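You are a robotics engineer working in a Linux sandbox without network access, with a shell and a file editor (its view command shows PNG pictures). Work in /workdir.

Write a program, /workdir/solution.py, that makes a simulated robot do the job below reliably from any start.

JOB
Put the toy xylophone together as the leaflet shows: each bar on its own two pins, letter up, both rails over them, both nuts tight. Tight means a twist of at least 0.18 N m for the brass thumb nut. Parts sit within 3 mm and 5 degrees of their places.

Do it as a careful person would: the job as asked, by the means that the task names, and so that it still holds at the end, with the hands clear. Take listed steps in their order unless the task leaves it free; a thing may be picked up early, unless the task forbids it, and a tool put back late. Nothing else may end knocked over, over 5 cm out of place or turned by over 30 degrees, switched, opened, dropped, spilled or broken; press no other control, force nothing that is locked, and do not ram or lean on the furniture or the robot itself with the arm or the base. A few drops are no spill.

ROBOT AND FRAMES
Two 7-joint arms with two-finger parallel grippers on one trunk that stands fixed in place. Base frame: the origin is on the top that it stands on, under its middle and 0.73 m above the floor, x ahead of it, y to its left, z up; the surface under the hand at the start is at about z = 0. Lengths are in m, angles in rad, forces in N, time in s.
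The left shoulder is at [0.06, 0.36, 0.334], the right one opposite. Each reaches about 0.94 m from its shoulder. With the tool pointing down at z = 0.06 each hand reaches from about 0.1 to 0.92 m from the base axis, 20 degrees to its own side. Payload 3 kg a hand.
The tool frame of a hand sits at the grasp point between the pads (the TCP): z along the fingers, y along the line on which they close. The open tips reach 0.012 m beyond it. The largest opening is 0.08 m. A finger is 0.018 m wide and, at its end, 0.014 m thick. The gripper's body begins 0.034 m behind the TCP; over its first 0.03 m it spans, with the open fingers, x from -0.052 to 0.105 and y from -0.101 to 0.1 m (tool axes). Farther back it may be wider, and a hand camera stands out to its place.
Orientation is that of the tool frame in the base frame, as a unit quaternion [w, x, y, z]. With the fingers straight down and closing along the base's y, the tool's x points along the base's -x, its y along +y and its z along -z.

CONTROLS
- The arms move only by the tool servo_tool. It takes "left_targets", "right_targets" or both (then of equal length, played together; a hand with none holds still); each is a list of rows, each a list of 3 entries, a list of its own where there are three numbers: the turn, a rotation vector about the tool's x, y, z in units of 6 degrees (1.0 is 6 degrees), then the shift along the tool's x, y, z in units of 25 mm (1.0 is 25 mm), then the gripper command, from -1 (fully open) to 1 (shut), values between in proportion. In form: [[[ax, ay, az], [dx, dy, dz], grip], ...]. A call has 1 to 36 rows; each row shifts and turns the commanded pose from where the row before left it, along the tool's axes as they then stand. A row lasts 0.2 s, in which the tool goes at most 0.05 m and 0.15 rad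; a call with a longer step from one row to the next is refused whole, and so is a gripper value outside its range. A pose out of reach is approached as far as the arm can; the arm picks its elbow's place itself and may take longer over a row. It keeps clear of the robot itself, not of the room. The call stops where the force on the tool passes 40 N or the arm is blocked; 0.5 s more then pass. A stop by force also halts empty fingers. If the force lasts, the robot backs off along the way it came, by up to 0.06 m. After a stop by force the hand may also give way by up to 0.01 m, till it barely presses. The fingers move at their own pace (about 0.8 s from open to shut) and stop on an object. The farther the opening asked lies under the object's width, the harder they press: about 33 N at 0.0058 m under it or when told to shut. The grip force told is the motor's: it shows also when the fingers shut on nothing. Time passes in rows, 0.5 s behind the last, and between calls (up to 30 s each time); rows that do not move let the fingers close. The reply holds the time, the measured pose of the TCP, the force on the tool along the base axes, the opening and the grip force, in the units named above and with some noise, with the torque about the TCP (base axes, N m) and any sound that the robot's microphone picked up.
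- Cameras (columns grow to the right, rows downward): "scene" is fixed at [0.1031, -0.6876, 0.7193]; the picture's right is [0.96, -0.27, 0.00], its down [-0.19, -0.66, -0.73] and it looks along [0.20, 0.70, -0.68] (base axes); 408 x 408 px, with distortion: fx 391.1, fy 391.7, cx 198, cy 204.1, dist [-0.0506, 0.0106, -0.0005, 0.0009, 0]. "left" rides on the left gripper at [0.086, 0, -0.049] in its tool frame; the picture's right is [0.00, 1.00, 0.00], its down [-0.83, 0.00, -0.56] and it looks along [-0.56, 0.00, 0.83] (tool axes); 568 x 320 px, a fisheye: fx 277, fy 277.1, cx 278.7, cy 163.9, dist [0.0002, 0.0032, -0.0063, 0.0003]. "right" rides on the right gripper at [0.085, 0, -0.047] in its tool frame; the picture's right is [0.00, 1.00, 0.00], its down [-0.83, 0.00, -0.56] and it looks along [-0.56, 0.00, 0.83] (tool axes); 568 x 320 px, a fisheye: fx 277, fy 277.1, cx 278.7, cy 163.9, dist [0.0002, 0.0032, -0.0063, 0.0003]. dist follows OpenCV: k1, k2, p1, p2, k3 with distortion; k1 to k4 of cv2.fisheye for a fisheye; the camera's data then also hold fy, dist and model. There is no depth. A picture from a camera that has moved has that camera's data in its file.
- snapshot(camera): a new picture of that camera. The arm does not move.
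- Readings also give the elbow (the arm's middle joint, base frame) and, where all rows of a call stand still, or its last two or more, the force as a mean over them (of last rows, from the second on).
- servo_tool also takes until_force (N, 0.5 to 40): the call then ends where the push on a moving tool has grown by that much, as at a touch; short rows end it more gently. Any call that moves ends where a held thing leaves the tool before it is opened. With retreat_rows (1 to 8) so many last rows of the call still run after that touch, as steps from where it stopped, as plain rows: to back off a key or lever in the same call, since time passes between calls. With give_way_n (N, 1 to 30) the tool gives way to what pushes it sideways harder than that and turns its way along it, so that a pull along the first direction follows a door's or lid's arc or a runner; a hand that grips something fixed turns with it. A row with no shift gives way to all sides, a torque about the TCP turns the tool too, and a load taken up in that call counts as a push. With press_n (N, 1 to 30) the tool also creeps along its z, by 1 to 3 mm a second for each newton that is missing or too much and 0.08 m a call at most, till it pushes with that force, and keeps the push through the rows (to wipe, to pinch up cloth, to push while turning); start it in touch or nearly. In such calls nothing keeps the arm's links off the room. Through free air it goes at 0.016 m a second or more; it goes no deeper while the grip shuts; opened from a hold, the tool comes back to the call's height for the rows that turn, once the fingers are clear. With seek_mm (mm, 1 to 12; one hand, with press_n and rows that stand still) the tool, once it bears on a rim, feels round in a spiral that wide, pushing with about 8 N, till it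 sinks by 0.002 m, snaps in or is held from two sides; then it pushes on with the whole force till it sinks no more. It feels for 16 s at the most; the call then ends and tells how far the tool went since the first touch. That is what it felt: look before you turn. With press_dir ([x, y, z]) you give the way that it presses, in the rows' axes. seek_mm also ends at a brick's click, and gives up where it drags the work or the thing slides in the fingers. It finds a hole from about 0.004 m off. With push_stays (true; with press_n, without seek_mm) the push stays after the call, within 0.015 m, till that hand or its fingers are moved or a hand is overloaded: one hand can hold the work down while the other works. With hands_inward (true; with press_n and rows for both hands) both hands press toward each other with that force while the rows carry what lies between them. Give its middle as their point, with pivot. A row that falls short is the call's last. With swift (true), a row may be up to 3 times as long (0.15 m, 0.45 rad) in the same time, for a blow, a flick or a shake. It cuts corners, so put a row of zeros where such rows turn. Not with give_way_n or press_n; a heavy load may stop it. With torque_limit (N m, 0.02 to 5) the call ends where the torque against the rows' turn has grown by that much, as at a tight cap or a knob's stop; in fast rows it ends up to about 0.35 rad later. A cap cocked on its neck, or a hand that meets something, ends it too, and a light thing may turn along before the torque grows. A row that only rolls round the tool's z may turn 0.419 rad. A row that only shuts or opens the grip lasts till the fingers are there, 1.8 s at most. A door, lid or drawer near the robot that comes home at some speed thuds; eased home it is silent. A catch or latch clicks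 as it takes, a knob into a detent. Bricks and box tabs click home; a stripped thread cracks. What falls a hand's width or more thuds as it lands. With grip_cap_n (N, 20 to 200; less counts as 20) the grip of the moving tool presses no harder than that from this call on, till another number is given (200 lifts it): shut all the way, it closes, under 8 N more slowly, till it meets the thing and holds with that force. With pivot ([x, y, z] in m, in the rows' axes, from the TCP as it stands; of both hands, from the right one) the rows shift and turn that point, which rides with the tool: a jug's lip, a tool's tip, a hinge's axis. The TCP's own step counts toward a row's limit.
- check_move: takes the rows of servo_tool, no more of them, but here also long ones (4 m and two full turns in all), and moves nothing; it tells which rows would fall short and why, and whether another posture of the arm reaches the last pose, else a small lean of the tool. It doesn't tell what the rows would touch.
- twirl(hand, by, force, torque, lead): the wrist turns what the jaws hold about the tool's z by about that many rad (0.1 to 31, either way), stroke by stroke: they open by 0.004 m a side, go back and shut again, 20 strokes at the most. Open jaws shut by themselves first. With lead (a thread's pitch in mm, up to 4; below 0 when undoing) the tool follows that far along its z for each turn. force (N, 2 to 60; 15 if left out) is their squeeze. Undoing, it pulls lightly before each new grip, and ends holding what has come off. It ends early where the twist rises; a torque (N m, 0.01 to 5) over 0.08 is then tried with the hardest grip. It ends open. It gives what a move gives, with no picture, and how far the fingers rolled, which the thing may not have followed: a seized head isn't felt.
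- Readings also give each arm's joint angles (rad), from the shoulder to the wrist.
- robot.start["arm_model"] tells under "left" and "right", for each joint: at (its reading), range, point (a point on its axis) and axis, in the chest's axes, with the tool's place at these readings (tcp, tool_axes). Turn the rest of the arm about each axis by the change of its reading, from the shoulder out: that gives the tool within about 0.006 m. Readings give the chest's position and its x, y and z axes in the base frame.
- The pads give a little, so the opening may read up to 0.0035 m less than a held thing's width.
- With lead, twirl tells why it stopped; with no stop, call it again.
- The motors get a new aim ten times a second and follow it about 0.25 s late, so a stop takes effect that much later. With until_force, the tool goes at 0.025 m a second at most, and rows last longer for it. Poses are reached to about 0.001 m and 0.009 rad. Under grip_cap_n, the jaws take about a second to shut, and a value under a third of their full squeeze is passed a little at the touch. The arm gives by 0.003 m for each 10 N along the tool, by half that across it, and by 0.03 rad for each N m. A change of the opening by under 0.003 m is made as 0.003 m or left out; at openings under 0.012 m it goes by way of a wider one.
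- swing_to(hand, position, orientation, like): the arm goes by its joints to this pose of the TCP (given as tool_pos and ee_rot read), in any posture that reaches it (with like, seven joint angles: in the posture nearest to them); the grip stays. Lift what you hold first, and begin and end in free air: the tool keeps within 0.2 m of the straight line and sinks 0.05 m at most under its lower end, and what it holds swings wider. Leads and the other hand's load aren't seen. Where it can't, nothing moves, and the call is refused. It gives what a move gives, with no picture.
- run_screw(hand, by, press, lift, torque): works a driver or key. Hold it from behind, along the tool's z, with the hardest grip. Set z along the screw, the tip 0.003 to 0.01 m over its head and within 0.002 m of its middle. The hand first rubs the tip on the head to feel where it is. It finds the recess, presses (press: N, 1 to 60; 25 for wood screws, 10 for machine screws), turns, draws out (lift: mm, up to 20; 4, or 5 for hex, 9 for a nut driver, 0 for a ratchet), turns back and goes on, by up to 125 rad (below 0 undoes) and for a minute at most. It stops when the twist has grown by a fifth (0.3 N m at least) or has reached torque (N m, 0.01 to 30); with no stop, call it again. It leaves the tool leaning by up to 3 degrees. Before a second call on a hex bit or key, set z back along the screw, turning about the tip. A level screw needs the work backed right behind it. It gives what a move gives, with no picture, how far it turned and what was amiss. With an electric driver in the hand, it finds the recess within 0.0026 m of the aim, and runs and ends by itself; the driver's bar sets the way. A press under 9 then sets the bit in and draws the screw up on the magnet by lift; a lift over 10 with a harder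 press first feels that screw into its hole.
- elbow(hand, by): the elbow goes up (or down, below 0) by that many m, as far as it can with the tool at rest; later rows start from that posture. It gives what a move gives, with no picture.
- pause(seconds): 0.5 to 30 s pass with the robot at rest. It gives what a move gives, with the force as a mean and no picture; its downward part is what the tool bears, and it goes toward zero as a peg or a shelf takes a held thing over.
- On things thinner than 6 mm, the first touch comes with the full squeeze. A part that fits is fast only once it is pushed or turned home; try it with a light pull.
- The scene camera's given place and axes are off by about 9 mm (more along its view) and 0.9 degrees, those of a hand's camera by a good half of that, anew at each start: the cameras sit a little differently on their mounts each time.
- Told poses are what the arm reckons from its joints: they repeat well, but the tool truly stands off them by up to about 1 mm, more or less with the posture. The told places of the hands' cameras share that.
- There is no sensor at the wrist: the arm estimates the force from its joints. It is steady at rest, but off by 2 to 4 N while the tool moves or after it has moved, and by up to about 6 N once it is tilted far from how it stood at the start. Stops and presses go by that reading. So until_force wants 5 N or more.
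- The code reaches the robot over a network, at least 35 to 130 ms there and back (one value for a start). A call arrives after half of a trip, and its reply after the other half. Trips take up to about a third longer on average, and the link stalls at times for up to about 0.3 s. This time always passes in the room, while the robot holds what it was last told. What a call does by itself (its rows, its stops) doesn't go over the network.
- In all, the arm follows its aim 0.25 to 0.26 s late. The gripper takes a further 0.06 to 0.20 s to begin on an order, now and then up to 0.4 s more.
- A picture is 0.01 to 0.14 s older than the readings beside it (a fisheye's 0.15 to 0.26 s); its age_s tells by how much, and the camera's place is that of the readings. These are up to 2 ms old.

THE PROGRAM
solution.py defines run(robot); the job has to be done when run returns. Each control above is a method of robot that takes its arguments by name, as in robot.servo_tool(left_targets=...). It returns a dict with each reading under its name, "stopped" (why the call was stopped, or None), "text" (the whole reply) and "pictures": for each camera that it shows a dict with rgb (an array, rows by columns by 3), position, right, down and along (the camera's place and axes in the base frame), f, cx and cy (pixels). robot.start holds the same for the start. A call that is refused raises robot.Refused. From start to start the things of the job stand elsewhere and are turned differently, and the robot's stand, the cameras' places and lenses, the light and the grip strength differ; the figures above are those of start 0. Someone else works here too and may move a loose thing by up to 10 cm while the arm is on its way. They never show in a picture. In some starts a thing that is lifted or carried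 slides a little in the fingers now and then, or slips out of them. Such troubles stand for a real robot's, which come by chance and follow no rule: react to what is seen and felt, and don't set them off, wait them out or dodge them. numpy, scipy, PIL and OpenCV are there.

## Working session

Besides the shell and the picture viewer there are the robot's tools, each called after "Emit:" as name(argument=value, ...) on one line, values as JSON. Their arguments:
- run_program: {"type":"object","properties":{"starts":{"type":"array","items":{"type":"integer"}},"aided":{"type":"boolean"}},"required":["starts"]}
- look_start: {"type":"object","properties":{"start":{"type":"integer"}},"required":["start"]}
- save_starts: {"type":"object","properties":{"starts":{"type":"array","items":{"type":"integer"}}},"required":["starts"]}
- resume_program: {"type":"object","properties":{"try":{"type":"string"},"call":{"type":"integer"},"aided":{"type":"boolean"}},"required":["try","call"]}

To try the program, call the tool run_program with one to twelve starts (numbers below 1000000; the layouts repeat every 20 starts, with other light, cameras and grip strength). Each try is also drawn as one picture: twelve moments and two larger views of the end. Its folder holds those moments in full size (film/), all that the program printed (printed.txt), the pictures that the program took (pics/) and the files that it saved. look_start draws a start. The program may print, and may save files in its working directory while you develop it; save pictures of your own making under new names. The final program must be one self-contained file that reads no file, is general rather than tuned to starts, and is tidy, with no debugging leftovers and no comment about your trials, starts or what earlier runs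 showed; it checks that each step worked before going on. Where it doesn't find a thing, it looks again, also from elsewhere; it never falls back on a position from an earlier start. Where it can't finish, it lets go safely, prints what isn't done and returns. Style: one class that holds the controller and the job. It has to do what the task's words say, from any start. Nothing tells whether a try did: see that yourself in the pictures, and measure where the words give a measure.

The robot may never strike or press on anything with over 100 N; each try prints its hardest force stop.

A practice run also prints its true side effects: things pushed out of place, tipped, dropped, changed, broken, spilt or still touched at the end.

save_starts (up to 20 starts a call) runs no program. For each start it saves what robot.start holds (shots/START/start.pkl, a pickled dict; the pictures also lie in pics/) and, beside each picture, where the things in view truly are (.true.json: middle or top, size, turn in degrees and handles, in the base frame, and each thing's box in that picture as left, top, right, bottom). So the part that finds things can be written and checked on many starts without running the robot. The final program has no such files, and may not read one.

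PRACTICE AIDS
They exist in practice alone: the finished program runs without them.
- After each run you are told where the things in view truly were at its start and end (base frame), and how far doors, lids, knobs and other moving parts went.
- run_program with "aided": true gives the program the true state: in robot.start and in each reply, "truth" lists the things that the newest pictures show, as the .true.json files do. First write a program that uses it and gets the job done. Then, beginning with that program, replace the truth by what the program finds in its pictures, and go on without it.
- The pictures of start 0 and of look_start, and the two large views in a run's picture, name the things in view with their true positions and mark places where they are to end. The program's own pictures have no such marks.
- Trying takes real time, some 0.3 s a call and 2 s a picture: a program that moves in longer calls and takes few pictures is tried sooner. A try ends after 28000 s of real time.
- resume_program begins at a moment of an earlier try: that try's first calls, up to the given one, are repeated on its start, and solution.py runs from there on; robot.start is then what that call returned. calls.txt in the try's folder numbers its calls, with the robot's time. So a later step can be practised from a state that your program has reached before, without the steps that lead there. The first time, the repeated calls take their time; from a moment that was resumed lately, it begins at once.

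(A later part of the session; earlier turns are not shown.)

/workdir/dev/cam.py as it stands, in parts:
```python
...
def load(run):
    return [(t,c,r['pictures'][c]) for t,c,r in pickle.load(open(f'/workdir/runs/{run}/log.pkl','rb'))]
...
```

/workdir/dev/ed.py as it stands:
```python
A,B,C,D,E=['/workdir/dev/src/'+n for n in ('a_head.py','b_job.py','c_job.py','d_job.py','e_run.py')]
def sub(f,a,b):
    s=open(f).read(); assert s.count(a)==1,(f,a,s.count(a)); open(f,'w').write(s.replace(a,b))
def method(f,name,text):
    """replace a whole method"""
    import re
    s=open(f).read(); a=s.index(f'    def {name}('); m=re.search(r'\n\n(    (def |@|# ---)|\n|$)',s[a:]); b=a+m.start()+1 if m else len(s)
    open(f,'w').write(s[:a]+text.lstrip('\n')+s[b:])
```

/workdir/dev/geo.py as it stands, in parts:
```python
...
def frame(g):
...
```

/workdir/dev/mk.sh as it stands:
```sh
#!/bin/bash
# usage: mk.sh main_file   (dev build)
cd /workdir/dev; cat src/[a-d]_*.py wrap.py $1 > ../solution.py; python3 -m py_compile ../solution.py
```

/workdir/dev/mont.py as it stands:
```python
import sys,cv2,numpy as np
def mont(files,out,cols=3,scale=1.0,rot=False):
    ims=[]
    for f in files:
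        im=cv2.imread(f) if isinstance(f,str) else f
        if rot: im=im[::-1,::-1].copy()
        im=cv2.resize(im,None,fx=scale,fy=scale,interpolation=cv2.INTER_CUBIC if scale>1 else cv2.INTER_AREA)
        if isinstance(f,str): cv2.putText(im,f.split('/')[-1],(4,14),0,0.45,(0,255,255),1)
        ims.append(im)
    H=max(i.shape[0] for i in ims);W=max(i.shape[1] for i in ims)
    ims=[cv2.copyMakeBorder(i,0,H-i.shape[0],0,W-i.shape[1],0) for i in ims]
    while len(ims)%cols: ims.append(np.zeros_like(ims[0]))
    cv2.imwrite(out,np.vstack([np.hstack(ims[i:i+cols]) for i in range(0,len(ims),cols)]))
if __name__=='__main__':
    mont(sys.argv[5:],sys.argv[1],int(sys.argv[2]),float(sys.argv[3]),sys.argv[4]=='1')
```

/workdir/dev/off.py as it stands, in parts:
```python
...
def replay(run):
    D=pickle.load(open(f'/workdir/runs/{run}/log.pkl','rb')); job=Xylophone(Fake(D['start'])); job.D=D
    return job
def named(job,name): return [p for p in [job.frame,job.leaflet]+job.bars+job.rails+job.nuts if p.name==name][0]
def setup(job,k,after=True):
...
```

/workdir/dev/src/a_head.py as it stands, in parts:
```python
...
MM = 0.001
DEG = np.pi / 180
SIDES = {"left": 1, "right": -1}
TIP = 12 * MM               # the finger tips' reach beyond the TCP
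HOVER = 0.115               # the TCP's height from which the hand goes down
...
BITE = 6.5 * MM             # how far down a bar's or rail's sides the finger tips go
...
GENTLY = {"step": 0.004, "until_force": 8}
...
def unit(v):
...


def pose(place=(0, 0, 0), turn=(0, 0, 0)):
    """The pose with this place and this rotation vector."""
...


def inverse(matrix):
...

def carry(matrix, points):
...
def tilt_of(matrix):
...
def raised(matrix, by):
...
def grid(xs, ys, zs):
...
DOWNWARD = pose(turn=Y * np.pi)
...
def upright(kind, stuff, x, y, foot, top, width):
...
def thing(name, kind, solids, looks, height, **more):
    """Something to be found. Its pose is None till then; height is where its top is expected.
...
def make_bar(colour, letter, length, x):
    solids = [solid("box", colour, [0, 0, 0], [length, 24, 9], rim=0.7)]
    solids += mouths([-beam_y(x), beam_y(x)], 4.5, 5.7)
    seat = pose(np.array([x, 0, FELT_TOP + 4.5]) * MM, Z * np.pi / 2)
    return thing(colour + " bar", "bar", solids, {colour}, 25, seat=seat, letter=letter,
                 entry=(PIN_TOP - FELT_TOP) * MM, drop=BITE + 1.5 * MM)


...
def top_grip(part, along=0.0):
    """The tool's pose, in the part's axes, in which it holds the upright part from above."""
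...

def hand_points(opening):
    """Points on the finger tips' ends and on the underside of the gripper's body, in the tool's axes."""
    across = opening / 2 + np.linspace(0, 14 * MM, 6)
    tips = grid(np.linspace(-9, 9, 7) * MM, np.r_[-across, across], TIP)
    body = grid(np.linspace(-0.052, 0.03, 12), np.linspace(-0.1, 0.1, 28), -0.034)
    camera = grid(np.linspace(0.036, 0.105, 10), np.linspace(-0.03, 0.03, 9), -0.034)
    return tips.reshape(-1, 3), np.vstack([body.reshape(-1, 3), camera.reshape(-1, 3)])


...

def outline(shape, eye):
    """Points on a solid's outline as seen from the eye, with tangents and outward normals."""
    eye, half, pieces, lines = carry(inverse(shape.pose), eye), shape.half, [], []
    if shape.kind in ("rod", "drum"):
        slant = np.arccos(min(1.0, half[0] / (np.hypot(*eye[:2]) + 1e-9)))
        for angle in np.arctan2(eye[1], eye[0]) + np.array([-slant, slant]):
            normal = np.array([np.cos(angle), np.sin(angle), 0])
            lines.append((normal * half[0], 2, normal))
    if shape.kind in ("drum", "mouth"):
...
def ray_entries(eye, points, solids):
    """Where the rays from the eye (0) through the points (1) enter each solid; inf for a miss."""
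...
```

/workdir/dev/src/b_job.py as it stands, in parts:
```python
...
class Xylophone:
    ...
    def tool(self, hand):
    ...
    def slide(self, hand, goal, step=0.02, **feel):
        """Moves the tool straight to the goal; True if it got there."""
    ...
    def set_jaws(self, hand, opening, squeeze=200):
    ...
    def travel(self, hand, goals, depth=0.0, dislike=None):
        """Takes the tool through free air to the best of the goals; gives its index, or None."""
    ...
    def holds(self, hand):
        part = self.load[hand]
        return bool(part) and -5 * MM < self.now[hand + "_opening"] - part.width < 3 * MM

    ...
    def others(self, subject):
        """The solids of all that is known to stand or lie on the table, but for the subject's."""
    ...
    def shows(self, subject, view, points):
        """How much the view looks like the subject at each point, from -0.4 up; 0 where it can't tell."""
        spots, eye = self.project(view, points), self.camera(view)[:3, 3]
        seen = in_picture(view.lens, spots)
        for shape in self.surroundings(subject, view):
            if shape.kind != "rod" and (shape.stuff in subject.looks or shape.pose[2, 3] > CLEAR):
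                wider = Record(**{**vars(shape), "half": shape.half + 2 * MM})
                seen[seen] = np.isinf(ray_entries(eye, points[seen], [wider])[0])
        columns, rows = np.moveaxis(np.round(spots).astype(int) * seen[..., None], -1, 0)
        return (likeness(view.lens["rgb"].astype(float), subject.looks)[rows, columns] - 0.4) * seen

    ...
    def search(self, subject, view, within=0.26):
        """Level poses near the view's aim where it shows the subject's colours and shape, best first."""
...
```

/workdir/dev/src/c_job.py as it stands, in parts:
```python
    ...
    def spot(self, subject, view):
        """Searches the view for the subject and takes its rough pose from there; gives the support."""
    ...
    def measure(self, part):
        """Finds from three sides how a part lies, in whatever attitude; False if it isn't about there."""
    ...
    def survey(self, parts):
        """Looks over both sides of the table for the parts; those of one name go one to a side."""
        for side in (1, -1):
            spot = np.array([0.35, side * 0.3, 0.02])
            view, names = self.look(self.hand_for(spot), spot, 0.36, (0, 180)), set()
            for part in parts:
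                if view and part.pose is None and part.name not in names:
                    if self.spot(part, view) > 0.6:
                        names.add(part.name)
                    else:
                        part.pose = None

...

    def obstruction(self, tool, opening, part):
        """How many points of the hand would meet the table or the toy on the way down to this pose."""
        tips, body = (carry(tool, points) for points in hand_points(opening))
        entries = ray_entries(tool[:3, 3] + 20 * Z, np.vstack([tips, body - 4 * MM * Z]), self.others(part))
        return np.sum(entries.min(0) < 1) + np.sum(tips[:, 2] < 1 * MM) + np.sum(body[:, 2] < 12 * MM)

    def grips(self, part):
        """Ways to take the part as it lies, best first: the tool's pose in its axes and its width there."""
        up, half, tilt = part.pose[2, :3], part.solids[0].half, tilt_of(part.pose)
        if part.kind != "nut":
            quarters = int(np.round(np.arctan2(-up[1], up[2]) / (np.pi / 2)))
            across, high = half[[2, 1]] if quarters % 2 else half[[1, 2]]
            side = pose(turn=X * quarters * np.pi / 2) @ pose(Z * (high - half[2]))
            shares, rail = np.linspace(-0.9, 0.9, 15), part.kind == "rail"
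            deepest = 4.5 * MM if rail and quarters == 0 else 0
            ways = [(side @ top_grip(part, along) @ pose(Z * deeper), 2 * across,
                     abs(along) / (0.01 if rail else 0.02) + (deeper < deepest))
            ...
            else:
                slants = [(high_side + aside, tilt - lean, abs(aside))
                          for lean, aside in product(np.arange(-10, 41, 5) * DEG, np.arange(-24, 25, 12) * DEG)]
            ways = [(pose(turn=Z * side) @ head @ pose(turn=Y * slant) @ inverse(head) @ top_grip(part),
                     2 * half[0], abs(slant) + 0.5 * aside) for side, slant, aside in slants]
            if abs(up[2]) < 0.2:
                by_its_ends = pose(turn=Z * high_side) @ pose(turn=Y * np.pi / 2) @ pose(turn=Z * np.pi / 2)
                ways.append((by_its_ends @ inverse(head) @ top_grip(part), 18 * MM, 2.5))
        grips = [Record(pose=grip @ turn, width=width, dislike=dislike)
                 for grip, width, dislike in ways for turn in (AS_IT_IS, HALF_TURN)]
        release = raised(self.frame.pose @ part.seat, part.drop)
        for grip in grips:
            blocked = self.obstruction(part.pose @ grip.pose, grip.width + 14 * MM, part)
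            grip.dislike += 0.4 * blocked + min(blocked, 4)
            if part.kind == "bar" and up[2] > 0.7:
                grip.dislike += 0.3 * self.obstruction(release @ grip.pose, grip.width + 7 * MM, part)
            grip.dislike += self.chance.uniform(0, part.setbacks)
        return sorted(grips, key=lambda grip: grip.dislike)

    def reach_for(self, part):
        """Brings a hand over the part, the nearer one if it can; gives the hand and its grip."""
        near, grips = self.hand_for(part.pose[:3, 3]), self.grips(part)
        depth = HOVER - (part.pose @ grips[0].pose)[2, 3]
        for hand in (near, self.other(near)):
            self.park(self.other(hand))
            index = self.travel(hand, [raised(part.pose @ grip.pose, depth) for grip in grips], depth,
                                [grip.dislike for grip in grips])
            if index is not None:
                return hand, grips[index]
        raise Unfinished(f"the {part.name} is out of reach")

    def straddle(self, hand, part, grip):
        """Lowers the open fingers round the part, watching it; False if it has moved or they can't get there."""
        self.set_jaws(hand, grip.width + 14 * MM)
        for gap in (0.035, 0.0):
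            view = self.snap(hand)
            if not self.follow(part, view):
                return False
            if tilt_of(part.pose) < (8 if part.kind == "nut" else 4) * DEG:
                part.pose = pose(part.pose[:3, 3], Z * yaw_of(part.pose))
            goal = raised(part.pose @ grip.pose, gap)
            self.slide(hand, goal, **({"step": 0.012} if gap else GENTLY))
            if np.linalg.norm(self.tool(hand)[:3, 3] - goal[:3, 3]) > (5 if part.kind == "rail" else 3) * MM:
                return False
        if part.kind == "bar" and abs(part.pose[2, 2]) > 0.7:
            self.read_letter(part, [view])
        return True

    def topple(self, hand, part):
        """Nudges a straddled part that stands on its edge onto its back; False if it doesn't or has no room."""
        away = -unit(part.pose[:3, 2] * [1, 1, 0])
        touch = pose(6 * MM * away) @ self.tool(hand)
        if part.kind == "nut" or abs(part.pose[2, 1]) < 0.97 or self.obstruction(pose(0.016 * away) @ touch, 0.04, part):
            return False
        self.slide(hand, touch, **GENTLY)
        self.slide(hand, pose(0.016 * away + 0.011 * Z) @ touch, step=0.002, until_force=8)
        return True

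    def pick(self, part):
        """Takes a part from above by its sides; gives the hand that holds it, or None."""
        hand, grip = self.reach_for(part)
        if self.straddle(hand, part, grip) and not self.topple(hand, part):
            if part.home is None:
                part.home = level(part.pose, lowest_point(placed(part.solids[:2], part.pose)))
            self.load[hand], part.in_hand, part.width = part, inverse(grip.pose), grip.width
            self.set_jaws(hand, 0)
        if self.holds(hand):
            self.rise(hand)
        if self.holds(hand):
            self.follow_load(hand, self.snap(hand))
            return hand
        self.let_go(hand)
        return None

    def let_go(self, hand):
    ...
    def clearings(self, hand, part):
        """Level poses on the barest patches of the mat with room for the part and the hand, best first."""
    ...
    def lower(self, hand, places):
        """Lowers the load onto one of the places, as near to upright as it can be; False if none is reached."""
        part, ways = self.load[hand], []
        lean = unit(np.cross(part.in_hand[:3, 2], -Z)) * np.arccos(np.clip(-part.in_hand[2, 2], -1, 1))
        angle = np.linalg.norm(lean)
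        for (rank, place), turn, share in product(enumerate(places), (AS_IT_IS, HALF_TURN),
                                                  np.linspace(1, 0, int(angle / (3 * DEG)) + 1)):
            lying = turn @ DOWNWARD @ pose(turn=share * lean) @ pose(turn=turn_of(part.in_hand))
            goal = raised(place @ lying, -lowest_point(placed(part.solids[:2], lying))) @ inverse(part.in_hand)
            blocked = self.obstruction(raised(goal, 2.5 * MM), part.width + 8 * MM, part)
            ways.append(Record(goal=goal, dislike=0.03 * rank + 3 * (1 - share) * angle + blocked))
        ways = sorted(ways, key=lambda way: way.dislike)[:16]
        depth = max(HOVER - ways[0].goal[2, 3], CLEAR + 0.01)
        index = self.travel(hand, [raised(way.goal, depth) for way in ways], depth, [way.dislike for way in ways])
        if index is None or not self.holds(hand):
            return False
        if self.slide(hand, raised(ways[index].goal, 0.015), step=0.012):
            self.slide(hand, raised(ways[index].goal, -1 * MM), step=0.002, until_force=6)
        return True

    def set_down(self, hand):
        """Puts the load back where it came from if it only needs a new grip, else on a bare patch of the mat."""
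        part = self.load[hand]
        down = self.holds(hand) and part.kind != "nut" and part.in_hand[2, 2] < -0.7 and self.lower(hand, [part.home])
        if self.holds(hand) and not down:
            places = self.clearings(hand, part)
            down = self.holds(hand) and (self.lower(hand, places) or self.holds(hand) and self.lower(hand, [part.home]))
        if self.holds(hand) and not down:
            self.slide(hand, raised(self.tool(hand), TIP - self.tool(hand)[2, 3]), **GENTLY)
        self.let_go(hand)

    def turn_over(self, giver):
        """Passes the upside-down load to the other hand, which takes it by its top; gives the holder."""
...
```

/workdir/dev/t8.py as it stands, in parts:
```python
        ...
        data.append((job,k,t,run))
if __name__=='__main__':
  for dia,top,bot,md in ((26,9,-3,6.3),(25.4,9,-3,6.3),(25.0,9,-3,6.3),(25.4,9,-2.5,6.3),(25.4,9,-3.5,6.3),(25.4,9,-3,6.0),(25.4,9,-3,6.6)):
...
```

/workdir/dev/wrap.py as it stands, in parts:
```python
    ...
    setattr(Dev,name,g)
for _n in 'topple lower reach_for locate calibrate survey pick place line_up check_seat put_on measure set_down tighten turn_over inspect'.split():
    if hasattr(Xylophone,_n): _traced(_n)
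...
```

View /tmp/a.png

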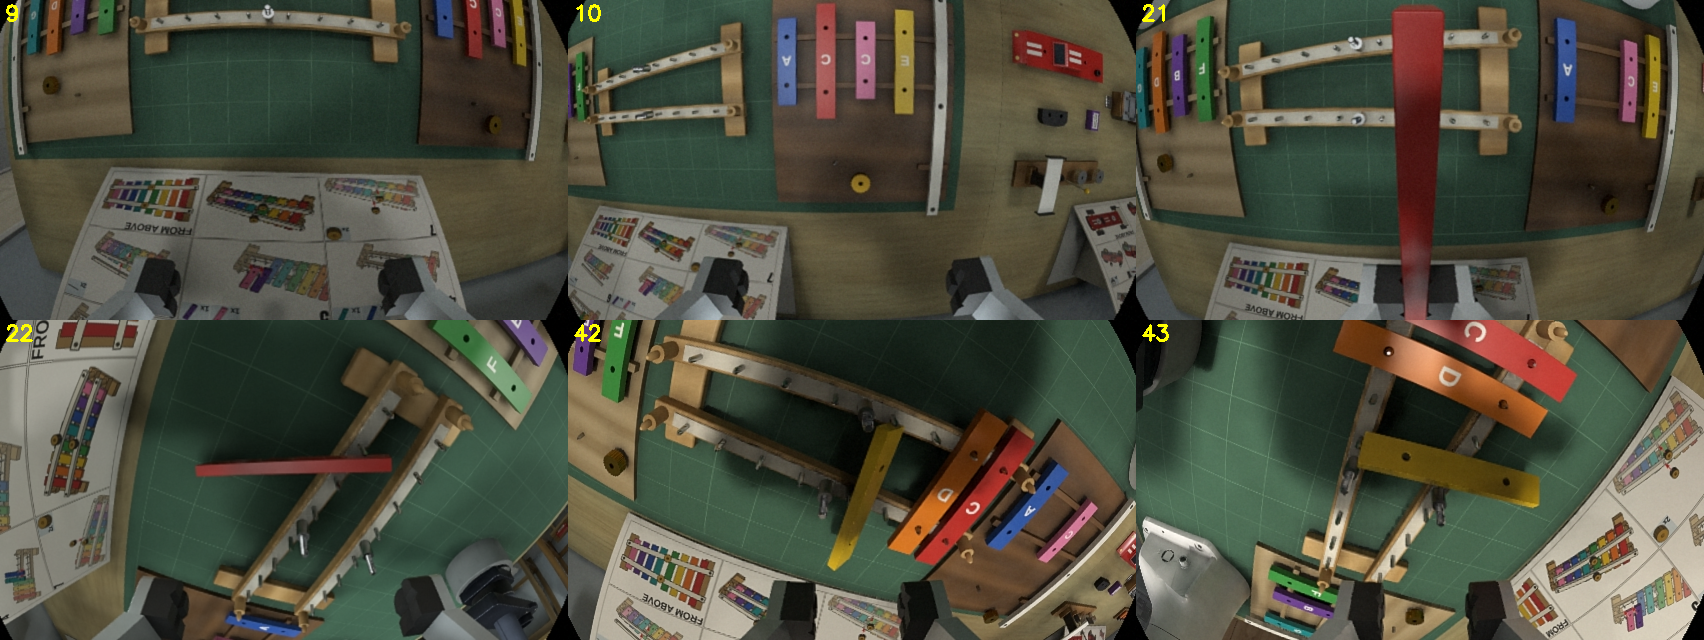

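```bash
cd /workdir/dev; python3 - <<'E'
from ed import *
import re
s=open(C).read(); a=s.index('    def topple('); b=s.index('    def pick('); open(C,'w').write(s[:a]+s[b:])
sub(C,"if self.straddle(hand, part, grip) and not self.topple(hand, part):","if self.straddle(hand, part, grip):")
sub(C,"            goal = raised(part.pose @ grip.pose, gap)\n","            goal = part.pose @ grip.pose @ pose(-gap * Z)\n")
sub(C,"index = self.travel(hand, [raised(part.pose @ grip.pose, depth) for grip in grips], depth,\n                                [grip.dislike for grip in grips])",
      "index = self.travel(hand, goals, depth, [grip.dislike for grip in grips])")
sub(C,'''        depth = HOVER - (part.pose @ grips[0].pose)[2, 3]
        for hand in (near''','''        depth = HOVER - (part.pose @ grips[0].pose)[2, 3]
        goals = [raised(part.pose @ grip.pose, depth) for grip in grips]
        for hand in (near''')
sub(A,'''    """Points on the finger tips' ends and on the underside of the gripper's body, in the tool's axes."""
    across = opening / 2 + np.linspace(0, 14 * MM, 6)
    tips = grid(np.linspace(-9, 9, 7) * MM, np.r_[-across, across], TIP)
''','''    """Points on and between the finger tips' ends and on the underside of the gripper's body, in the tool's axes."""
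    tips = grid(np.linspace(-9, 9, 7) * MM, np.linspace(-1, 1, 24) * (opening / 2 + 14 * MM), TIP)
''')
sub(A,'''def outline(shape, eye):''','''def grown(solids, by):
    return [Record(**{**vars(s), "half": s.half + by}) for s in solids]


def outline(shape, eye):''')
sub(B,'''                wider = Record(**{**vars(shape), "half": shape.half + 2 * MM})
                seen[seen] = np.isinf(ray_entries(eye, points[seen], [wider])[0])''','''                seen[seen] = np.isinf(ray_entries(eye, points[seen], grown([shape], 2 * MM))[0])''')
method(C,'obstruction','''
    def obstruction(self, tool, opening, part):
        """How many points of the hand would meet the table or the toy on the way down to this pose."""
        count, solids = 0, self.others(part)
        for points, margin, floor in zip(hand_points(opening), (0, 4 * MM), (1 * MM, 12 * MM)):
            points = carry(tool, points)
            entries = ray_entries(tool[:3, 3] + 20 * Z, points, grown(solids, margin))
            count += np.sum((entries.min(0) < 1) | (points[:, 2] < floor))
        return count
''')
sub(A,'''def hand_points(''','''def side_grips(part):
    """Grips on a bar or a rail as (tool's pose in its axes, width, dislike): square to it, and more upright."""
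    up, half, rail = part.pose[2, :3], part.solids[0].half, part.kind == "rail"
    plumb, slope = np.arctan2(-up[1], up[2]), np.arcsin(up[0])
    square, shares = np.round(plumb / (np.pi / 2)) * np.pi / 2, np.linspace(-0.9, 0.9, 15)
    lean = abs(plumb - square)
    for askew, pitch in product([0, *np.arange(lean, 16 * DEG, -12 * DEG)], {0, slope * (abs(slope) > 16 * DEG)}):
        rolled = pose(turn=X * (square + np.copysign(askew, plumb - square)))
        corners = np.abs(carry(inverse(rolled), half * [[0, 1, 1], [0, 1, -1]]))
        top, (_, across, widest_at) = corners[:, 2].max(), corners[corners[:, 1].argmax()]
        bite = min(top + widest_at + 3 * MM, 20 * MM) if askew else BITE
        deepest = 4.5 * MM if rail and square == askew == 0 else 0
        for along, deeper in product(shares * np.abs(shares) ** 0.5 * half[0], {0, deepest}):
            grip = rolled @ pose([along, 0, top - bite - deeper], Y * pitch) @ pose(TIP * Z) @ DOWNWARD
            yield grip, 2 * across, (abs(along) / (0.01 if rail else 0.02) + (deeper < deepest)
                                     + 3 * (askew + abs(pitch)) + 6 * max(0, lean - askew - 20 * DEG))


def nut_grips(nut):
    """Grips on a nut as (tool's pose in its axes, width, dislike): on its head's rim or, if need be, by its ends."""
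    up, head, width = nut.pose[2, :3], pose(3 * MM * Z), 2 * nut.solids[0].half[0]
    high_side, from_head = np.arctan2(up[1], up[0]), inverse(head) @ top_grip(nut)
    if abs(up[2]) > 0.96:
        slants = [(side, np.pi * (up[2] < 0), 0) for side in np.arange(0, 180, 45) * DEG]
    else:
        slants = [(high_side + aside, tilt_of(nut.pose) - lean, abs(aside))
                  for lean, aside in product(np.arange(-10, 41, 5) * DEG, np.arange(-24, 25, 12) * DEG)]
    for side, slant, aside in slants:
        yield pose(turn=Z * side) @ head @ pose(turn=Y * slant) @ from_head, width, abs(slant) + 0.5 * aside
    if abs(up[2]) < 0.2:
        yield pose(turn=Z * high_side) @ pose(turn=Y * np.pi / 2) @ pose(turn=Z * np.pi / 2) @ from_head, 18 * MM, 2.5


def hand_points(''')
s=open(C).read(); a=s.index("        up, half, tilt = part.pose[2, :3]"); b=s.index("        grips = [Record(pose=grip @ turn")
open(C,'w').write(s[:a]+'        ways = nut_grips(part) if part.kind == "nut" else side_grips(part)\n'+s[b:])
sub(C,'''if part.kind == "bar" and up[2] > 0.7:''','''if part.kind == "bar" and tilt_of(DOWNWARD @ grip.pose) < 1 * DEG:''')
sub(B,'''return bool(part) and -5 * MM < self.now[hand + "_opening"] - part.width < 3 * MM''','''return bool(part) and 5 * MM < self.now[hand + "_opening"] < part.width + 3 * MM''')
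sub(C,"dislike=0.03 * rank","dislike=0.15 * rank")
sub(C,'''step=0.002, until_force=6)
        return True
''','''step=0.002, until_force=6)
        lying = self.tool(hand) @ part.in_hand
        if part.kind != "nut" and abs(lying[2, 1]) > 0.7:       # on its edge: a finger tips it onto its back
            self.set_jaws(hand, part.width + 7 * MM)
            over = 8 * MM * Z - 16 * MM * unit(lying[:3, 2] * [1, 1, 0])
            self.slide(hand, pose(over) @ self.tool(hand), step=0.002, until_force=8)
        return True
''')
method(C,'set_down','''
    def set_down(self, hand):
        """Puts a bar or rail back where it came from, or else the load on a bare patch of the mat."""
        part, down = self.load[hand], False
        for homeward in (True, False, False, True):
            if self.holds(hand) and not down and not (homeward and part.kind == "nut"):
                places = [part.home] if homeward else self.clearings(hand, part)
                down = self.holds(hand) and self.lower(hand, places)
        if self.holds(hand) and not down:
            self.slide(hand, raised(self.tool(hand), TIP - self.tool(hand)[2, 3]), **GENTLY)
        self.let_go(hand)
''')
sub(A,'''    return thing(colour + " bar", "bar", solids, {colour}, 25, seat=seat, letter=letter,''','''    looks = {colour, "brass"} if colour == "yellow" else {colour}
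    return thing(colour + " bar", "bar", solids, looks, 25, seat=seat, letter=letter,''')
E
cat > t20.py <<'E'
from off import *
import re
def remeasure(run,ids,name,place,verbose=False):
    job=replay(run); F=job.D['fits']; V=job.D['views']; job.leaflet.pose=job.D['leaflet']
    k=[i for i,f in enumerate(F) if f['views'][0]<ids[0]][-1]; setup(job,k)[0].pose=None; job.frame.pose=F[k]['frame']; job.load={h:None for h in SIDES}
    s=named(job,name); s.pose=pose(place); vs=[V[i] for i in ids]
    it=iter(vs); job.look=lambda *a,**k: next(it); job.hand_for=lambda p: vs[0].hand
    ok=job.measure(s); print(ok,s.pose[:3,3]*1000,tilt_of(s.pose)/DEG); return job,s,vs
def showgrips(job,s,n=6):
    t=time.time(); G=job.grips(s); print(len(G),time.time()-t)
    for g in G[:n]:
        T=s.pose@g.pose; print(round(g.dislike,2),'w',round(g.width*1000,1),'in part',g.pose[:3,3]*1000,'tool tilt',round(180-tilt_of(T)/DEG),'inhand',round(tilt_of(DOWNWARD@g.pose)/DEG),'blocked',job.obstruction(T,g.width+0.014,s))
if __name__=='__main__':
    for run,ids,name,p in (('029_start12',(41,42,43),'yellow bar',(0.28,0,0.1)),('029_start3',(92,93,94),'green bar',(0.32,0.01,0.1)),('029_start6',(35,36,37),'orange bar',(0.37,-0.08,0.1))):
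        job,s,vs=remeasure(run,ids,name,p); showgrips(job,s)
E
python3 t20.py; cd ../runs; python3 - <<'E'
import glob,re
sup=[]
for f in sorted(glob.glob('02*/out.txt')):
    ins=False; cur={}
    for l in open(f):
        if l.startswith('>survey'): ins=True
        elif l.startswith('<survey'): ins=False
        elif ins and 'fit#' in l:
            m=re.search(r'v(\d+) (\w+) \w+ (\d\.\d\d) \[([^\]]*)\]',l)
            if float(m.group(3))<0.86: print(f[:-8],l.strip()[:70])
E
```

```text
True [292.66  -6.96  41.6 ] 129.42731876794582
90 0.6621859073638916
2.26 w 19.0 in part [16.41 -4.19 -2.18] tool tilt 12 inhand 117 blocked 0
2.26 w 19.0 in part [16.41 -4.19 -2.18] tool tilt 12 inhand 117 blocked 0
2.7 w 19.0 in part [-25.26  -4.19  -2.18] tool tilt 12 inhand 117 blocked 0
2.7 w 19.0 in part [-25.26  -4.19  -2.18] tool tilt 12 inhand 117 blocked 0
2.7 w 19.0 in part [25.26 -4.19 -2.18] tool tilt 12 inhand 117 blocked 0
2.7 w 19.0 in part [25.26 -4.19 -2.18] tool tilt 12 inhand 117 blocked 0
True [307.09 -26.48  42.29] 40.97058899175317
120 1.0810139179229736
1.52 w 25.4 in part [0.   3.45 6.23] tool tilt 12 inhand 29 blocked 0
1.52 w 25.4 in part [0.   3.45 6.23] tool tilt 12 inhand 29 blocked 0
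1.67 w 25.4 in part [-3.    3.45  6.23] tool tilt 12 inhand 29 blocked 0
1.67 w 25.4 in part [-3.    3.45  6.23] tool tilt 12 inhand 29 blocked 0
1.67 w 25.4 in part [3.   3.45 6.23] tool tilt 12 inhand 29 blocked 0
1.67 w 25.4 in part [3.   3.45 6.23] tool tilt 12 inhand 29 blocked 0
True [408.93 -43.29  43.48] 45.22032031861998
120 0.9693052768707275
3.03 w 25.1 in part [26.55 -3.41  5.37] tool tilt 15 inhand 32 blocked 0
3.03 w 25.1 in part [26.55 -3.41  5.37] tool tilt 15 inhand 32 blocked 0
3.55 w 25.1 in part [37.11 -3.41  5.37] tool tilt 15 inhand 32 blocked 0
3.55 w 25.1 in part [37.11 -3.41  5.37] tool tilt 15 inhand 32 blocked 0
3.65 w 23.4 in part [26.55 -2.67  2.72] tool tilt 9 inhand 44 blocked 0
3.65 w 23.4 in part [26.55 -2.67  2.72] tool tilt 9 inhand 44 blocked 0
027_start1 fit#12 v10 orange bar 0.63 [521.9 189.2  18. ] r[ -0.   -0.  166.7] d 
029_start1 fit#12 v10 orange bar 0.63 [521.7 189.1  18. ] r[ -0.  -0. 167.] d [ 2
```

```bash
cd /workdir/dev; python3 - <<'E'
from ed import *
sub(C,"if self.spot(part, view) > 0.6:",'if self.spot(part, view) > (0.6 if part.kind == "nut" else 0.75):')
sub('wrap.py',"'topple lower","'lower")
E
./mk.sh m10.py
```

```text
(no output)
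```

Emit:
run_program(starts=[1,12,3,6], aided=true)

```text
start 1: the program ran to its end; ended at 4553 s after 2321 calls; force stops 0; side effects: none; picture: runs/030_start1/film.png
truly, at the start (base frame, m): xylophone frame middle [0.264, 0.009, 0.035], turned -88.0 degrees; blue tone bar middle [0.242, 0.225, 0.021], turned -90.0 degrees; red tone bar middle [0.242, 0.275, 0.021], turned -90.0 degrees; pink tone bar middle [0.242, 0.325, 0.021], turned -90.0 degrees; yellow tone bar middle [0.242, 0.375, 0.021], turned -90.0 degrees; keeper rail middle [0.3, 0.425, 0.021], turned 0.0 degrees; green tone bar middle [0.229, -0.195, 0.021], turned -89.0 degrees; purple tone bar middle [0.23, -0.245, 0.021], turned -89.0 degrees; orange tone bar middle [0.231, -0.295, 0.021], turned -89.0 degrees; teal tone bar middle [0.232, -0.345, 0.021], turned -89.0 degrees; keeper rail middle [0.291, -0.393, 0.021], turned 1.0 degrees; brass thumb nut middle [0.405, 0.32, 0.017], turned 151.0 degrees; brass thumb nut middle [0.348, -0.301, 0.017], turned 15.0 degrees; xylophone leaflet middle [0.573, -0.001, 0.133], turned -91.0 degrees; pale parts board middle [0.284, -0.294, 0.01], turned -89.0 degrees
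truly, at the end (base frame, m): xylophone frame middle [0.264, 0.009, 0.035], turned -88.0 degrees; blue tone bar middle [0.266, -0.044, 0.036], turned -89.0 degrees; red tone bar middle [0.261, 0.129, 0.036], turned -89.0 degrees; pink tone bar middle [0.267, -0.11, 0.036], turned -89.0 degrees; yellow tone bar middle [0.263, 0.063, 0.036], turned -88.0 degrees; keeper rail middle [0.229, 0.009, 0.053], turned 95.0 degrees; green tone bar middle [0.263, 0.029, 0.036], turned -88.0 degrees; purple tone bar middle [0.266, -0.077, 0.036], turned -88.0 degrees; orange tone bar middle [0.261, 0.096, 0.036], turned -89.0 degrees; teal tone bar middle [0.264, -0.011, 0.036], turned -87.0 degrees; keeper rail middle [0.299, 0.011, 0.053], turned -92.0 degrees; brass thumb nut middle [0.398, -0.131, 0.009], turned 102.0 degrees; brass thumb nut middle [0.347, -0.301, 0.017], turned 15.0 degrees; buggy wing middle [0.4, 0.6, 0.043], turned -90.0 degrees; buggy aerial middle [0.4, 0.655, 0.058], turned -90.0 degrees; dark parts board middle [0.295, 0.325, 0.01], turned -90.0 degrees
truly, parts that move: window sash turns from 0 (shut) to 80 (open) degrees: 0 at the start, 0 to 0 on the way, 0 at the end
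STOPPED the thumb nut can't be brought to its place
done: ['red', 'orange', 'yellow', 'green', 'teal', 'blue', 'purple', 'pink', 'keeper', 'keeper'] t 4552.5 calls 2321 pics 409 cpu 1868 []

start 12: the program ran to its end; ended at 1256 s after 709 calls; force stops 0; side effects: none; picture: runs/030_start12/film.png
truly, at the start (base frame, m): xylophone frame middle [0.26, -0.039, 0.035], turned -89.0 degrees; blue tone bar middle [0.242, 0.16, 0.021], turned -90.0 degrees; red tone bar middle [0.242, 0.21, 0.021], turned -90.0 degrees; pink tone bar middle [0.242, 0.26, 0.021], turned -90.0 degrees; yellow tone bar middle [0.242, 0.31, 0.021], turned -90.0 degrees; keeper rail middle [0.299, 0.36, 0.021], turned 0.0 degrees; green tone bar middle [0.234, -0.248, 0.021], turned -93.0 degrees; purple tone bar middle [0.231, -0.298, 0.021], turned -93.0 degrees; orange tone bar middle [0.228, -0.348, 0.021], turned -93.0 degrees; teal tone bar middle [0.225, -0.397, 0.021], turned -93.0 degrees; keeper rail middle [0.279, -0.451, 0.021], turned -3.0 degrees; brass thumb nut middle [0.431, 0.303, 0.017], turned 146.0 degrees; brass thumb nut middle [0.373, -0.25, 0.017], turned -151.0 degrees; xylophone leaflet middle [0.556, -0.038, 0.133], turned -89.0 degrees; pale parts board middle [0.28, -0.351, 0.01], turned -93.0 degrees
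truly, at the end (base frame, m): xylophone frame middle [0.26, -0.038, 0.035], turned -89.0 degrees; blue tone bar middle [0.242, 0.16, 0.021], turned -90.0 degrees; red tone bar middle [0.258, 0.081, 0.036], turned -89.0 degrees; pink tone bar middle [0.242, 0.26, 0.021], turned -90.0 degrees; yellow tone bar middle [0.259, 0.016, 0.036], turned -88.0 degrees; keeper rail middle [0.299, 0.36, 0.021], turned 0.0 degrees; green tone bar middle [0.259, -0.018, 0.036], turned -89.0 degrees; purple tone bar middle [0.231, -0.298, 0.021], turned -93.0 degrees; orange tone bar middle [0.258, 0.047, 0.036], turned -89.0 degrees; teal tone bar middle [0.401, -0.192, 0.009], turned 11.0 degrees; keeper rail middle [0.279, -0.451, 0.021], turned -3.0 degrees; brass thumb nut middle [0.431, 0.303, 0.017], turned 146.0 degrees; brass thumb nut middle [0.373, -0.25, 0.017], turned -151.0 degrees; pale parts board middle [0.28, -0.351, 0.01], turned -93.0 degrees; dark parts board middle [0.295, 0.26, 0.01], turned -90.0 degrees
STOPPED the teal bar is out of reach
done: ['red', 'orange', 'yellow', 'green'] t 1256.2 calls 709 pics 108 cpu 373 []

start 3: the program ran to its end; ended at 803 s after 490 calls; force stops 2, the hardest at 40 N; side effects: none; picture: runs/030_start3/film.png
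truly, at the start (base frame, m): xylophone frame middle [0.308, 0.008, 0.035], turned -104.0 degrees; blue tone bar middle [0.293, 0.225, 0.021], turned -90.0 degrees; red tone bar middle [0.293, 0.275, 0.021], turned -90.0 degrees; pink tone bar middle [0.293, 0.325, 0.021], turned -90.0 degrees; yellow tone bar middle [0.293, 0.375, 0.021], turned -90.0 degrees; keeper rail middle [0.35, 0.425, 0.021], turned 0.0 degrees; green tone bar middle [0.28, -0.21, 0.021], turned -91.0 degrees; purple tone bar middle [0.279, -0.26, 0.021], turned -91.0 degrees; orange tone bar middle [0.278, -0.31, 0.021], turned -91.0 degrees; teal tone bar middle [0.277, -0.36, 0.021], turned -91.0 degrees; keeper rail middle [0.334, -0.411, 0.021], turned -1.0 degrees; brass thumb nut middle [0.438, 0.335, 0.017], turned -107.0 degrees; brass thumb nut middle [0.399, -0.287, 0.017], turned -62.0 degrees; xylophone leaflet middle [0.603, -0.061, 0.133], turned -91.0 degrees; pale parts board middle [0.33, -0.311, 0.01], turned -91.0 degrees
truly, at the end (base frame, m): xylophone frame middle [0.308, 0.008, 0.035], turned -104.0 degrees; blue tone bar middle [0.293, 0.225, 0.021], turned -90.0 degrees; red tone bar middle [0.336, 0.123, 0.036], turned -104.0 degrees; pink tone bar middle [0.293, 0.325, 0.021], turned -90.0 degrees; yellow tone bar middle [0.293, 0.375, 0.021], turned -90.0 degrees; keeper rail middle [0.35, 0.425, 0.021], turned 0.0 degrees; green tone bar middle [0.28, -0.21, 0.021], turned -91.0 degrees; purple tone bar middle [0.279, -0.26, 0.021], turned -91.0 degrees; orange tone bar middle [0.386, -0.023, 0.005], turned 140.0 degrees; teal tone bar middle [0.277, -0.36, 0.021], turned -91.0 degrees; keeper rail middle [0.334, -0.411, 0.021], turned -1.0 degrees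; brass thumb nut middle [0.438, 0.335, 0.017], turned -107.0 degrees; brass thumb nut middle [0.399, -0.287, 0.017], turned -62.0 degrees; buggy wing middle [0.45, 0.6, 0.043], turned -90.0 degrees; dark parts board middle [0.345, 0.325, 0.01], turned -90.0 degrees; pale parts board middle [0.33, -0.311, 0.01], turned -91.0 degrees
truly, parts that move: window sash turns from 0 (shut) to 80 (open) degrees: 0 at the start, 0 to 0 on the way, 0 at the end
STOPPED the orange bar can't be brought to its place
done: ['red'] t 802.5 calls 490 pics 103 cpu 165 []

start 6: the program ran to its end; ended at 3978 s after 2387 calls; force stops 0; side effects: none; picture: runs/030_start6/film.png
truly, at the start (base frame, m): xylophone frame middle [0.356, 0.013, 0.035], turned 100.0 degrees; blue tone bar middle [0.292, 0.225, 0.021], turned -90.0 degrees; red tone bar middle [0.292, 0.275, 0.021], turned -90.0 degrees; pink tone bar middle [0.292, 0.325, 0.021], turned -90.0 degrees; yellow tone bar middle [0.292, 0.375, 0.021], turned -90.0 degrees; keeper rail middle [0.35, 0.425, 0.021], turned 0.0 degrees; green tone bar middle [0.277, -0.206, 0.021], turned -91.0 degrees; purple tone bar middle [0.276, -0.256, 0.021], turned -91.0 degrees; orange tone bar middle [0.276, -0.306, 0.021], turned -91.0 degrees; teal tone bar middle [0.275, -0.356, 0.021], turned -91.0 degrees; keeper rail middle [0.332, -0.407, 0.021], turned -1.0 degrees; brass thumb nut middle [0.5, 0.259, 0.011], turned -23.0 degrees; brass thumb nut middle [0.464, -0.287, 0.017], turned -32.0 degrees; xylophone leaflet middle [0.604, 0.015, 0.133], turned -90.0 degrees; pale parts board middle [0.328, -0.307, 0.01], turned -91.0 degrees; dark parts board middle [0.345, 0.325, 0.01], turned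 -90.0 degrees
truly, at the end (base frame, m): xylophone frame middle [0.363, 0.014, 0.035], turned 102.0 degrees; blue tone bar middle [0.351, 0.067, 0.036], turned 103.0 degrees; red tone bar middle [0.388, -0.103, 0.036], turned 102.0 degrees; pink tone bar middle [0.338, 0.131, 0.036], turned 102.0 degrees; yellow tone bar middle [0.375, -0.037, 0.036], turned 103.0 degrees; keeper rail middle [0.397, 0.021, 0.053], turned 106.0 degrees; green tone bar middle [0.368, -0.005, 0.036], turned 102.0 degrees; purple tone bar middle [0.345, 0.098, 0.036], turned 102.0 degrees; orange tone bar middle [0.381, -0.07, 0.036], turned 102.0 degrees; teal tone bar middle [0.359, 0.034, 0.036], turned 103.0 degrees; keeper rail middle [0.331, -0.408, 0.024], turned -4.0 degrees; brass thumb nut middle [0.499, 0.259, 0.011], turned -23.0 degrees; brass thumb nut middle [0.465, -0.288, 0.017], turned -32.0 degrees; buggy wing middle [0.45, 0.6, 0.043], turned -90.0 degrees; dark parts board middle [0.344, 0.325, 0.01], turned -90.0 degrees; buggy aerial middle [0.45, 0.655, 0.058], turned -90.0 degrees
STOPPED the keeper rail is nowhere to be seen
done: ['red', 'orange', 'yellow', 'green', 'teal', 'blue', 'purple', 'pink', 'keeper'] t 3978.0 calls 2387 pics 408 cpu 1033 ['bar 8mm 11deg', 'bar 55mm 1deg']
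```

```bash
cd /workdir/dev; python3 sum2.py 030_start1 030_start12 030_start3 030_start6
```

```text
== 030_start1
 LOCATE-frame
45 red: pick DROP M@91(0.94 z5 t0 e1) pick-FAIL M@131(0.92 z5 t0 e1) pick-FAIL M@170(0.91 z5 t0 e1) pick-FAIL M@209(0.92 z5 t0 e1) pick placed
247 orange: pick DROP M@293(0.96 z38 t99 e1) pick SETDOWN M@344(0.98 z21 t0 e1) pick placed
382 yellow: (slip) pick-FAIL M@424(0.95 z21 t0 e2) pick-FAIL M@461(0.96 z21 t0 e1) pick-FAIL M@501(0.96 z21 t0 e1) pick DROP M@547(0.91 z25 t17 e1) pick SETDOWN M@595(0.95 z21 t0 e2) pick placed
634 green: pick DROP M@680(0.93 z43 t90 e1) pick-FAIL M@717(0.92 z43 t90 e1) pick SETDOWN M@766(0.96 z21 t0 e1) pick placed
804 teal: pick DROP M@852(0.97 z18 t6 e1) pick placed
890 blue: pick DROP M@936(0.90 z43 t90 e1) pick SETDOWN M@985(0.98 z21 t0 e1) pick placed
1023 purple: pick DROP M@1069(0.95 z5 t180 e1) pick TURN SETDOWN M@1129(0.96 z21 t0 e1) pick placed
1167 pink: pick DROP M@1214(0.97 z13 t0 e1) pick placed |inspect
1312 keeper: pick DROP M@1377(0.85 z33 t160 e1) pick DROP M@1494(0.61 z36 t0 e141) pick SETDOWN M@1604(0.84 z36 t0 e535) pick SETDOWN M@1706(0.90 z36 t0 e529) pick placed
1796 keeper: pick SETDOWN lower-FAIL lower-FAIL lower-FAIL lower-FAIL M@1883(0.95 z21 t0 e1) pick SETDOWN lower-FAIL lower-FAIL lower-FAIL lower-FAIL M@2023(0.96 z36 t0 e287) pick SETDOWN lower-FAIL lower-FAIL lower-FAIL lower-FAIL M@2163(0.96 z36 t0 e287) pick SETDOWN lower-FAIL lower-FAIL lower-FAIL lower-FAIL M@2302(0.96 z36 t0 e287) pick DROP M@2401(0.87 z36 t0 e135) pick SETDOWN lower-FAIL M@2508(0.92 z36 t0 e157) pick SETDOWN lower-FAIL M@2613(0.97 z36 t0 e163) pick-FAIL M@2704(0.97 z36 t0 e163) pick-FAIL M@2795(0.97 z36 t0 e163) pick DROP M@2893(0.97 z36 t0 e153) pick placed |inspect
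3005 thumb: M@3040(0.84 z17 t0 e1) (slip) pick-FAIL M@3088(0.84 z17 t0 e1) pick DROP M-FAIL@3115( z13 t90 e373) LOCATE-thumb M@3153(0.87 z13 t90 e1) pick SETDOWN M@3213(0.88 z13 t90 e1) pick SETDOWN M@3272(0.89 z13 t90 e0) pick SETDOWN M@3331(0.83 z13 t90 e0) pick SETDOWN M@3390(0.88 z13 t90 e0) pick SETDOWN M@3448(0.86 z13 t90 e1) pick SETDOWN M@3507(0.81 z13 t90 e1) pick SETDOWN M@3566(0.83 z13 t90 e1) pick SETDOWN M@3625(0.88 z13 t90 e1) pick SETDOWN M@3684(0.88 z13 t90 e1) pick SETDOWN M@3743(0.83 z13 t90 e1) pick SETDOWN M@3802(0.87 z13 t90 e0) pick SETDOWN M@3861(0.96 z9 t0 e1) UNFINISHED the thumb nut can't be brought to its place
== 030_start12
 LOCATE-frame
43 red: pick DROP M@89(0.97 z30 t163 e1) pick TURN SETDOWN (slip) M@147(0.97 z21 t0 e1) pick placed
185 orange: pick SETDOWN M@245(0.75 z21 t0 e2) pick-FAIL M@281(0.72 z21 t0 e2) pick-FAIL M@316(0.73 z21 t0 e2) [servo_tool stopped in row 3 (right hand): the arm was blocked (ar] pick-FAIL M@355(0.74 z21 t0 e1) pick DROP M@401(0.96 z47 t5 e1) pick placed
439 yellow: pick DROP M@486(0.80 z36 t0 e4) pick placed
524 green: pick DROP M@570(0.73 z42 t138 e4) pick SETDOWN M@620(0.56 z21 t180 e4) pick TURN SETDOWN M@679(0.51 z21 t0 e2) pick placed
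717 teal: pick DROP M@766(0.84 z9 t4 e4) UNFINISHED the teal bar is out of reach
== 030_start3
 LOCATE-frame
43 red: pick DROP M@90(0.94 z29 t161 e1) pick TURN SETDOWN M@149(0.97 z21 t0 e0) pick placed
187 orange: pick DROP M@233(0.97 z5 t0 e1) pick-FAIL M@272(0.94 z5 t0 e1) pick-FAIL M@311(0.94 z5 t0 e1) [servo_tool stopped in row 5 (right hand): the force on the tool p] pick-FAIL M@350(0.94 z5 t0 e1) pick-FAIL M@389(0.94 z5 t0 e1) pick-FAIL M@428(0.93 z5 t0 e1) pick-FAIL M@467(0.90 z5 t0 e1) [servo_tool stopped in row 6 (right hand): the force on the tool p] pick-FAIL M@506(0.94 z5 t0 e1) pick-FAIL M@545(0.94 z5 t0 e1) pick-FAIL M@584(0.94 z5 t0 e1) pick-FAIL M@623(0.94 z5 t0 e1) pick-FAIL M@662(0.95 z5 t0 e1) pick-FAIL M@701(0.94 z5 t0 e1) pick-FAIL M@740(0.94 z5 t0 e1) UNFINISHED the orange bar can't be brought to its place
== 030_start6
 LOCATE-frame
43 red: pick DROP M@90(0.93 z36 t180 e1) pick TURN SETDOWN M@149(0.97 z21 t0 e1) pick SETDOWN M@199(0.96 z21 t0 e1) pick placed
237 orange: pick DROP M@283(0.97 z49 t57 e0) pick-FAIL M@323(0.95 z49 t56 e1) pick-FAIL M@363(0.96 z49 t56 e0) pick-FAIL M@403(0.96 z49 t56 e0) pick SETDOWN M@465(0.95 z28 t90 e0) pick SETDOWN M@515(0.98 z21 t0 e1) pick-FAIL M@556(0.98 z21 t0 e1) pick SETDOWN M@609(0.97 z21 t0 e1) pick placed
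647 yellow: pick DROP M@693(0.84 z5 t0 e1) pick placed
732 green: pick DROP M@778(0.91 z5 t180 e1) pick-FAIL M@816(0.96 z5 t180 e1) pick-FAIL M@855(0.92 z5 t180 e0) pick-FAIL M@894(0.93 z5 t180 e1) pick-FAIL M@933(0.95 z5 t180 e0) pick-FAIL M@972(0.93 z5 t180 e1) pick-FAIL M@1011(0.94 z5 t180 e0) pick TURN SETDOWN M@1069(0.96 z21 t0 e1) pick placed
1107 teal: pick-FAIL M@1142(0.95 z21 t0 e1) pick DROP M@1190(0.95 z13 t0 e1) pick placed
1228 blue: pick DROP M@1274(0.86 z20 t180 e1) pick TURN SETDOWN lower-FAIL M@1339(0.95 z5 t0 e2) pick placed
1377 purple: pick DROP M@1423(0.97 z17 t5 e1) pick placed
1462 pink: pick DROP M@1508(0.97 z41 t30 e1) pick placed |inspect
1606 keeper: pick DROP M@1652(0.97 z11 t2 e1) pick SETDOWN M@1754(0.97 z36 t0 e296) pick DROP M@1853(0.97 z36 t0 e169) pick placed
1946 keeper: pick DROP M@1992(0.97 z45 t0 e1) pick SETDOWN M@2096(0.97 z36 t0 e538) pick DROP M@2194(0.92 z36 t0 e162) (slip) pick-FAIL M@2286(0.88 z36 t0 e162) pick SETDOWN M-FAIL@2409(0.21 z36 t0 e687) LOCATE-keeper M-FAIL@2439(0.06 z36 t0 e772) M-FAIL@2469(0.44 z36 t0 e539) M-FAIL@2499(0.38 z36 t0 e539) M-FAIL@2529(0.44 z36 t0 e539) M@2558(0.54 z36 t0 e153) pick-FAIL M-FAIL@2630( z36 t0 e364) LOCATE-keeper M-FAIL@2641( z36 t0 e364) M-FAIL@2651( z36 t0 e364) M-FAIL@2661( z36 t0 e364) M@2690(0.55 z36 t0 e154) pick-FAIL M-FAIL@2757( z36 t0 e364) LOCATE-keeper M-FAIL@2768( z36 t0 e364) M@2797(0.59 z36 t0 e217) pick-FAIL M-FAIL@2864( z36 t0 e364) LOCATE-keeper M-FAIL@2875( z36 t0 e364) M-FAIL@2885( z36 t0 e364) M-FAIL@2895( z36 t0 e364) M-FAIL@2905( z36 t0 e364) M-FAIL@2935(0.40 z36 t0 e539) M-FAIL@2984(0.39 z36 t0 e539) M-FAIL@3053(0.37 z36 t0 e267) M-FAIL@3104(0.36 z36 t0 e539) M-FAIL@3116( z36 t0 e364) M-FAIL@3126( z36 t0 e364) M-FAIL@3174(0.21 z36 t0 e401) M-FAIL@3206(0.44 z36 t0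 e539) M-FAIL@3236(0.38 z36 t0 e539) M-FAIL@3305(0.26 z36 t0 e390) M-FAIL@3335(0.44 z36 t0 e539) M-FAIL@3402(0.22 z36 t0 e469) UNFINISHED the keeper rail is nowhere to be seen
```

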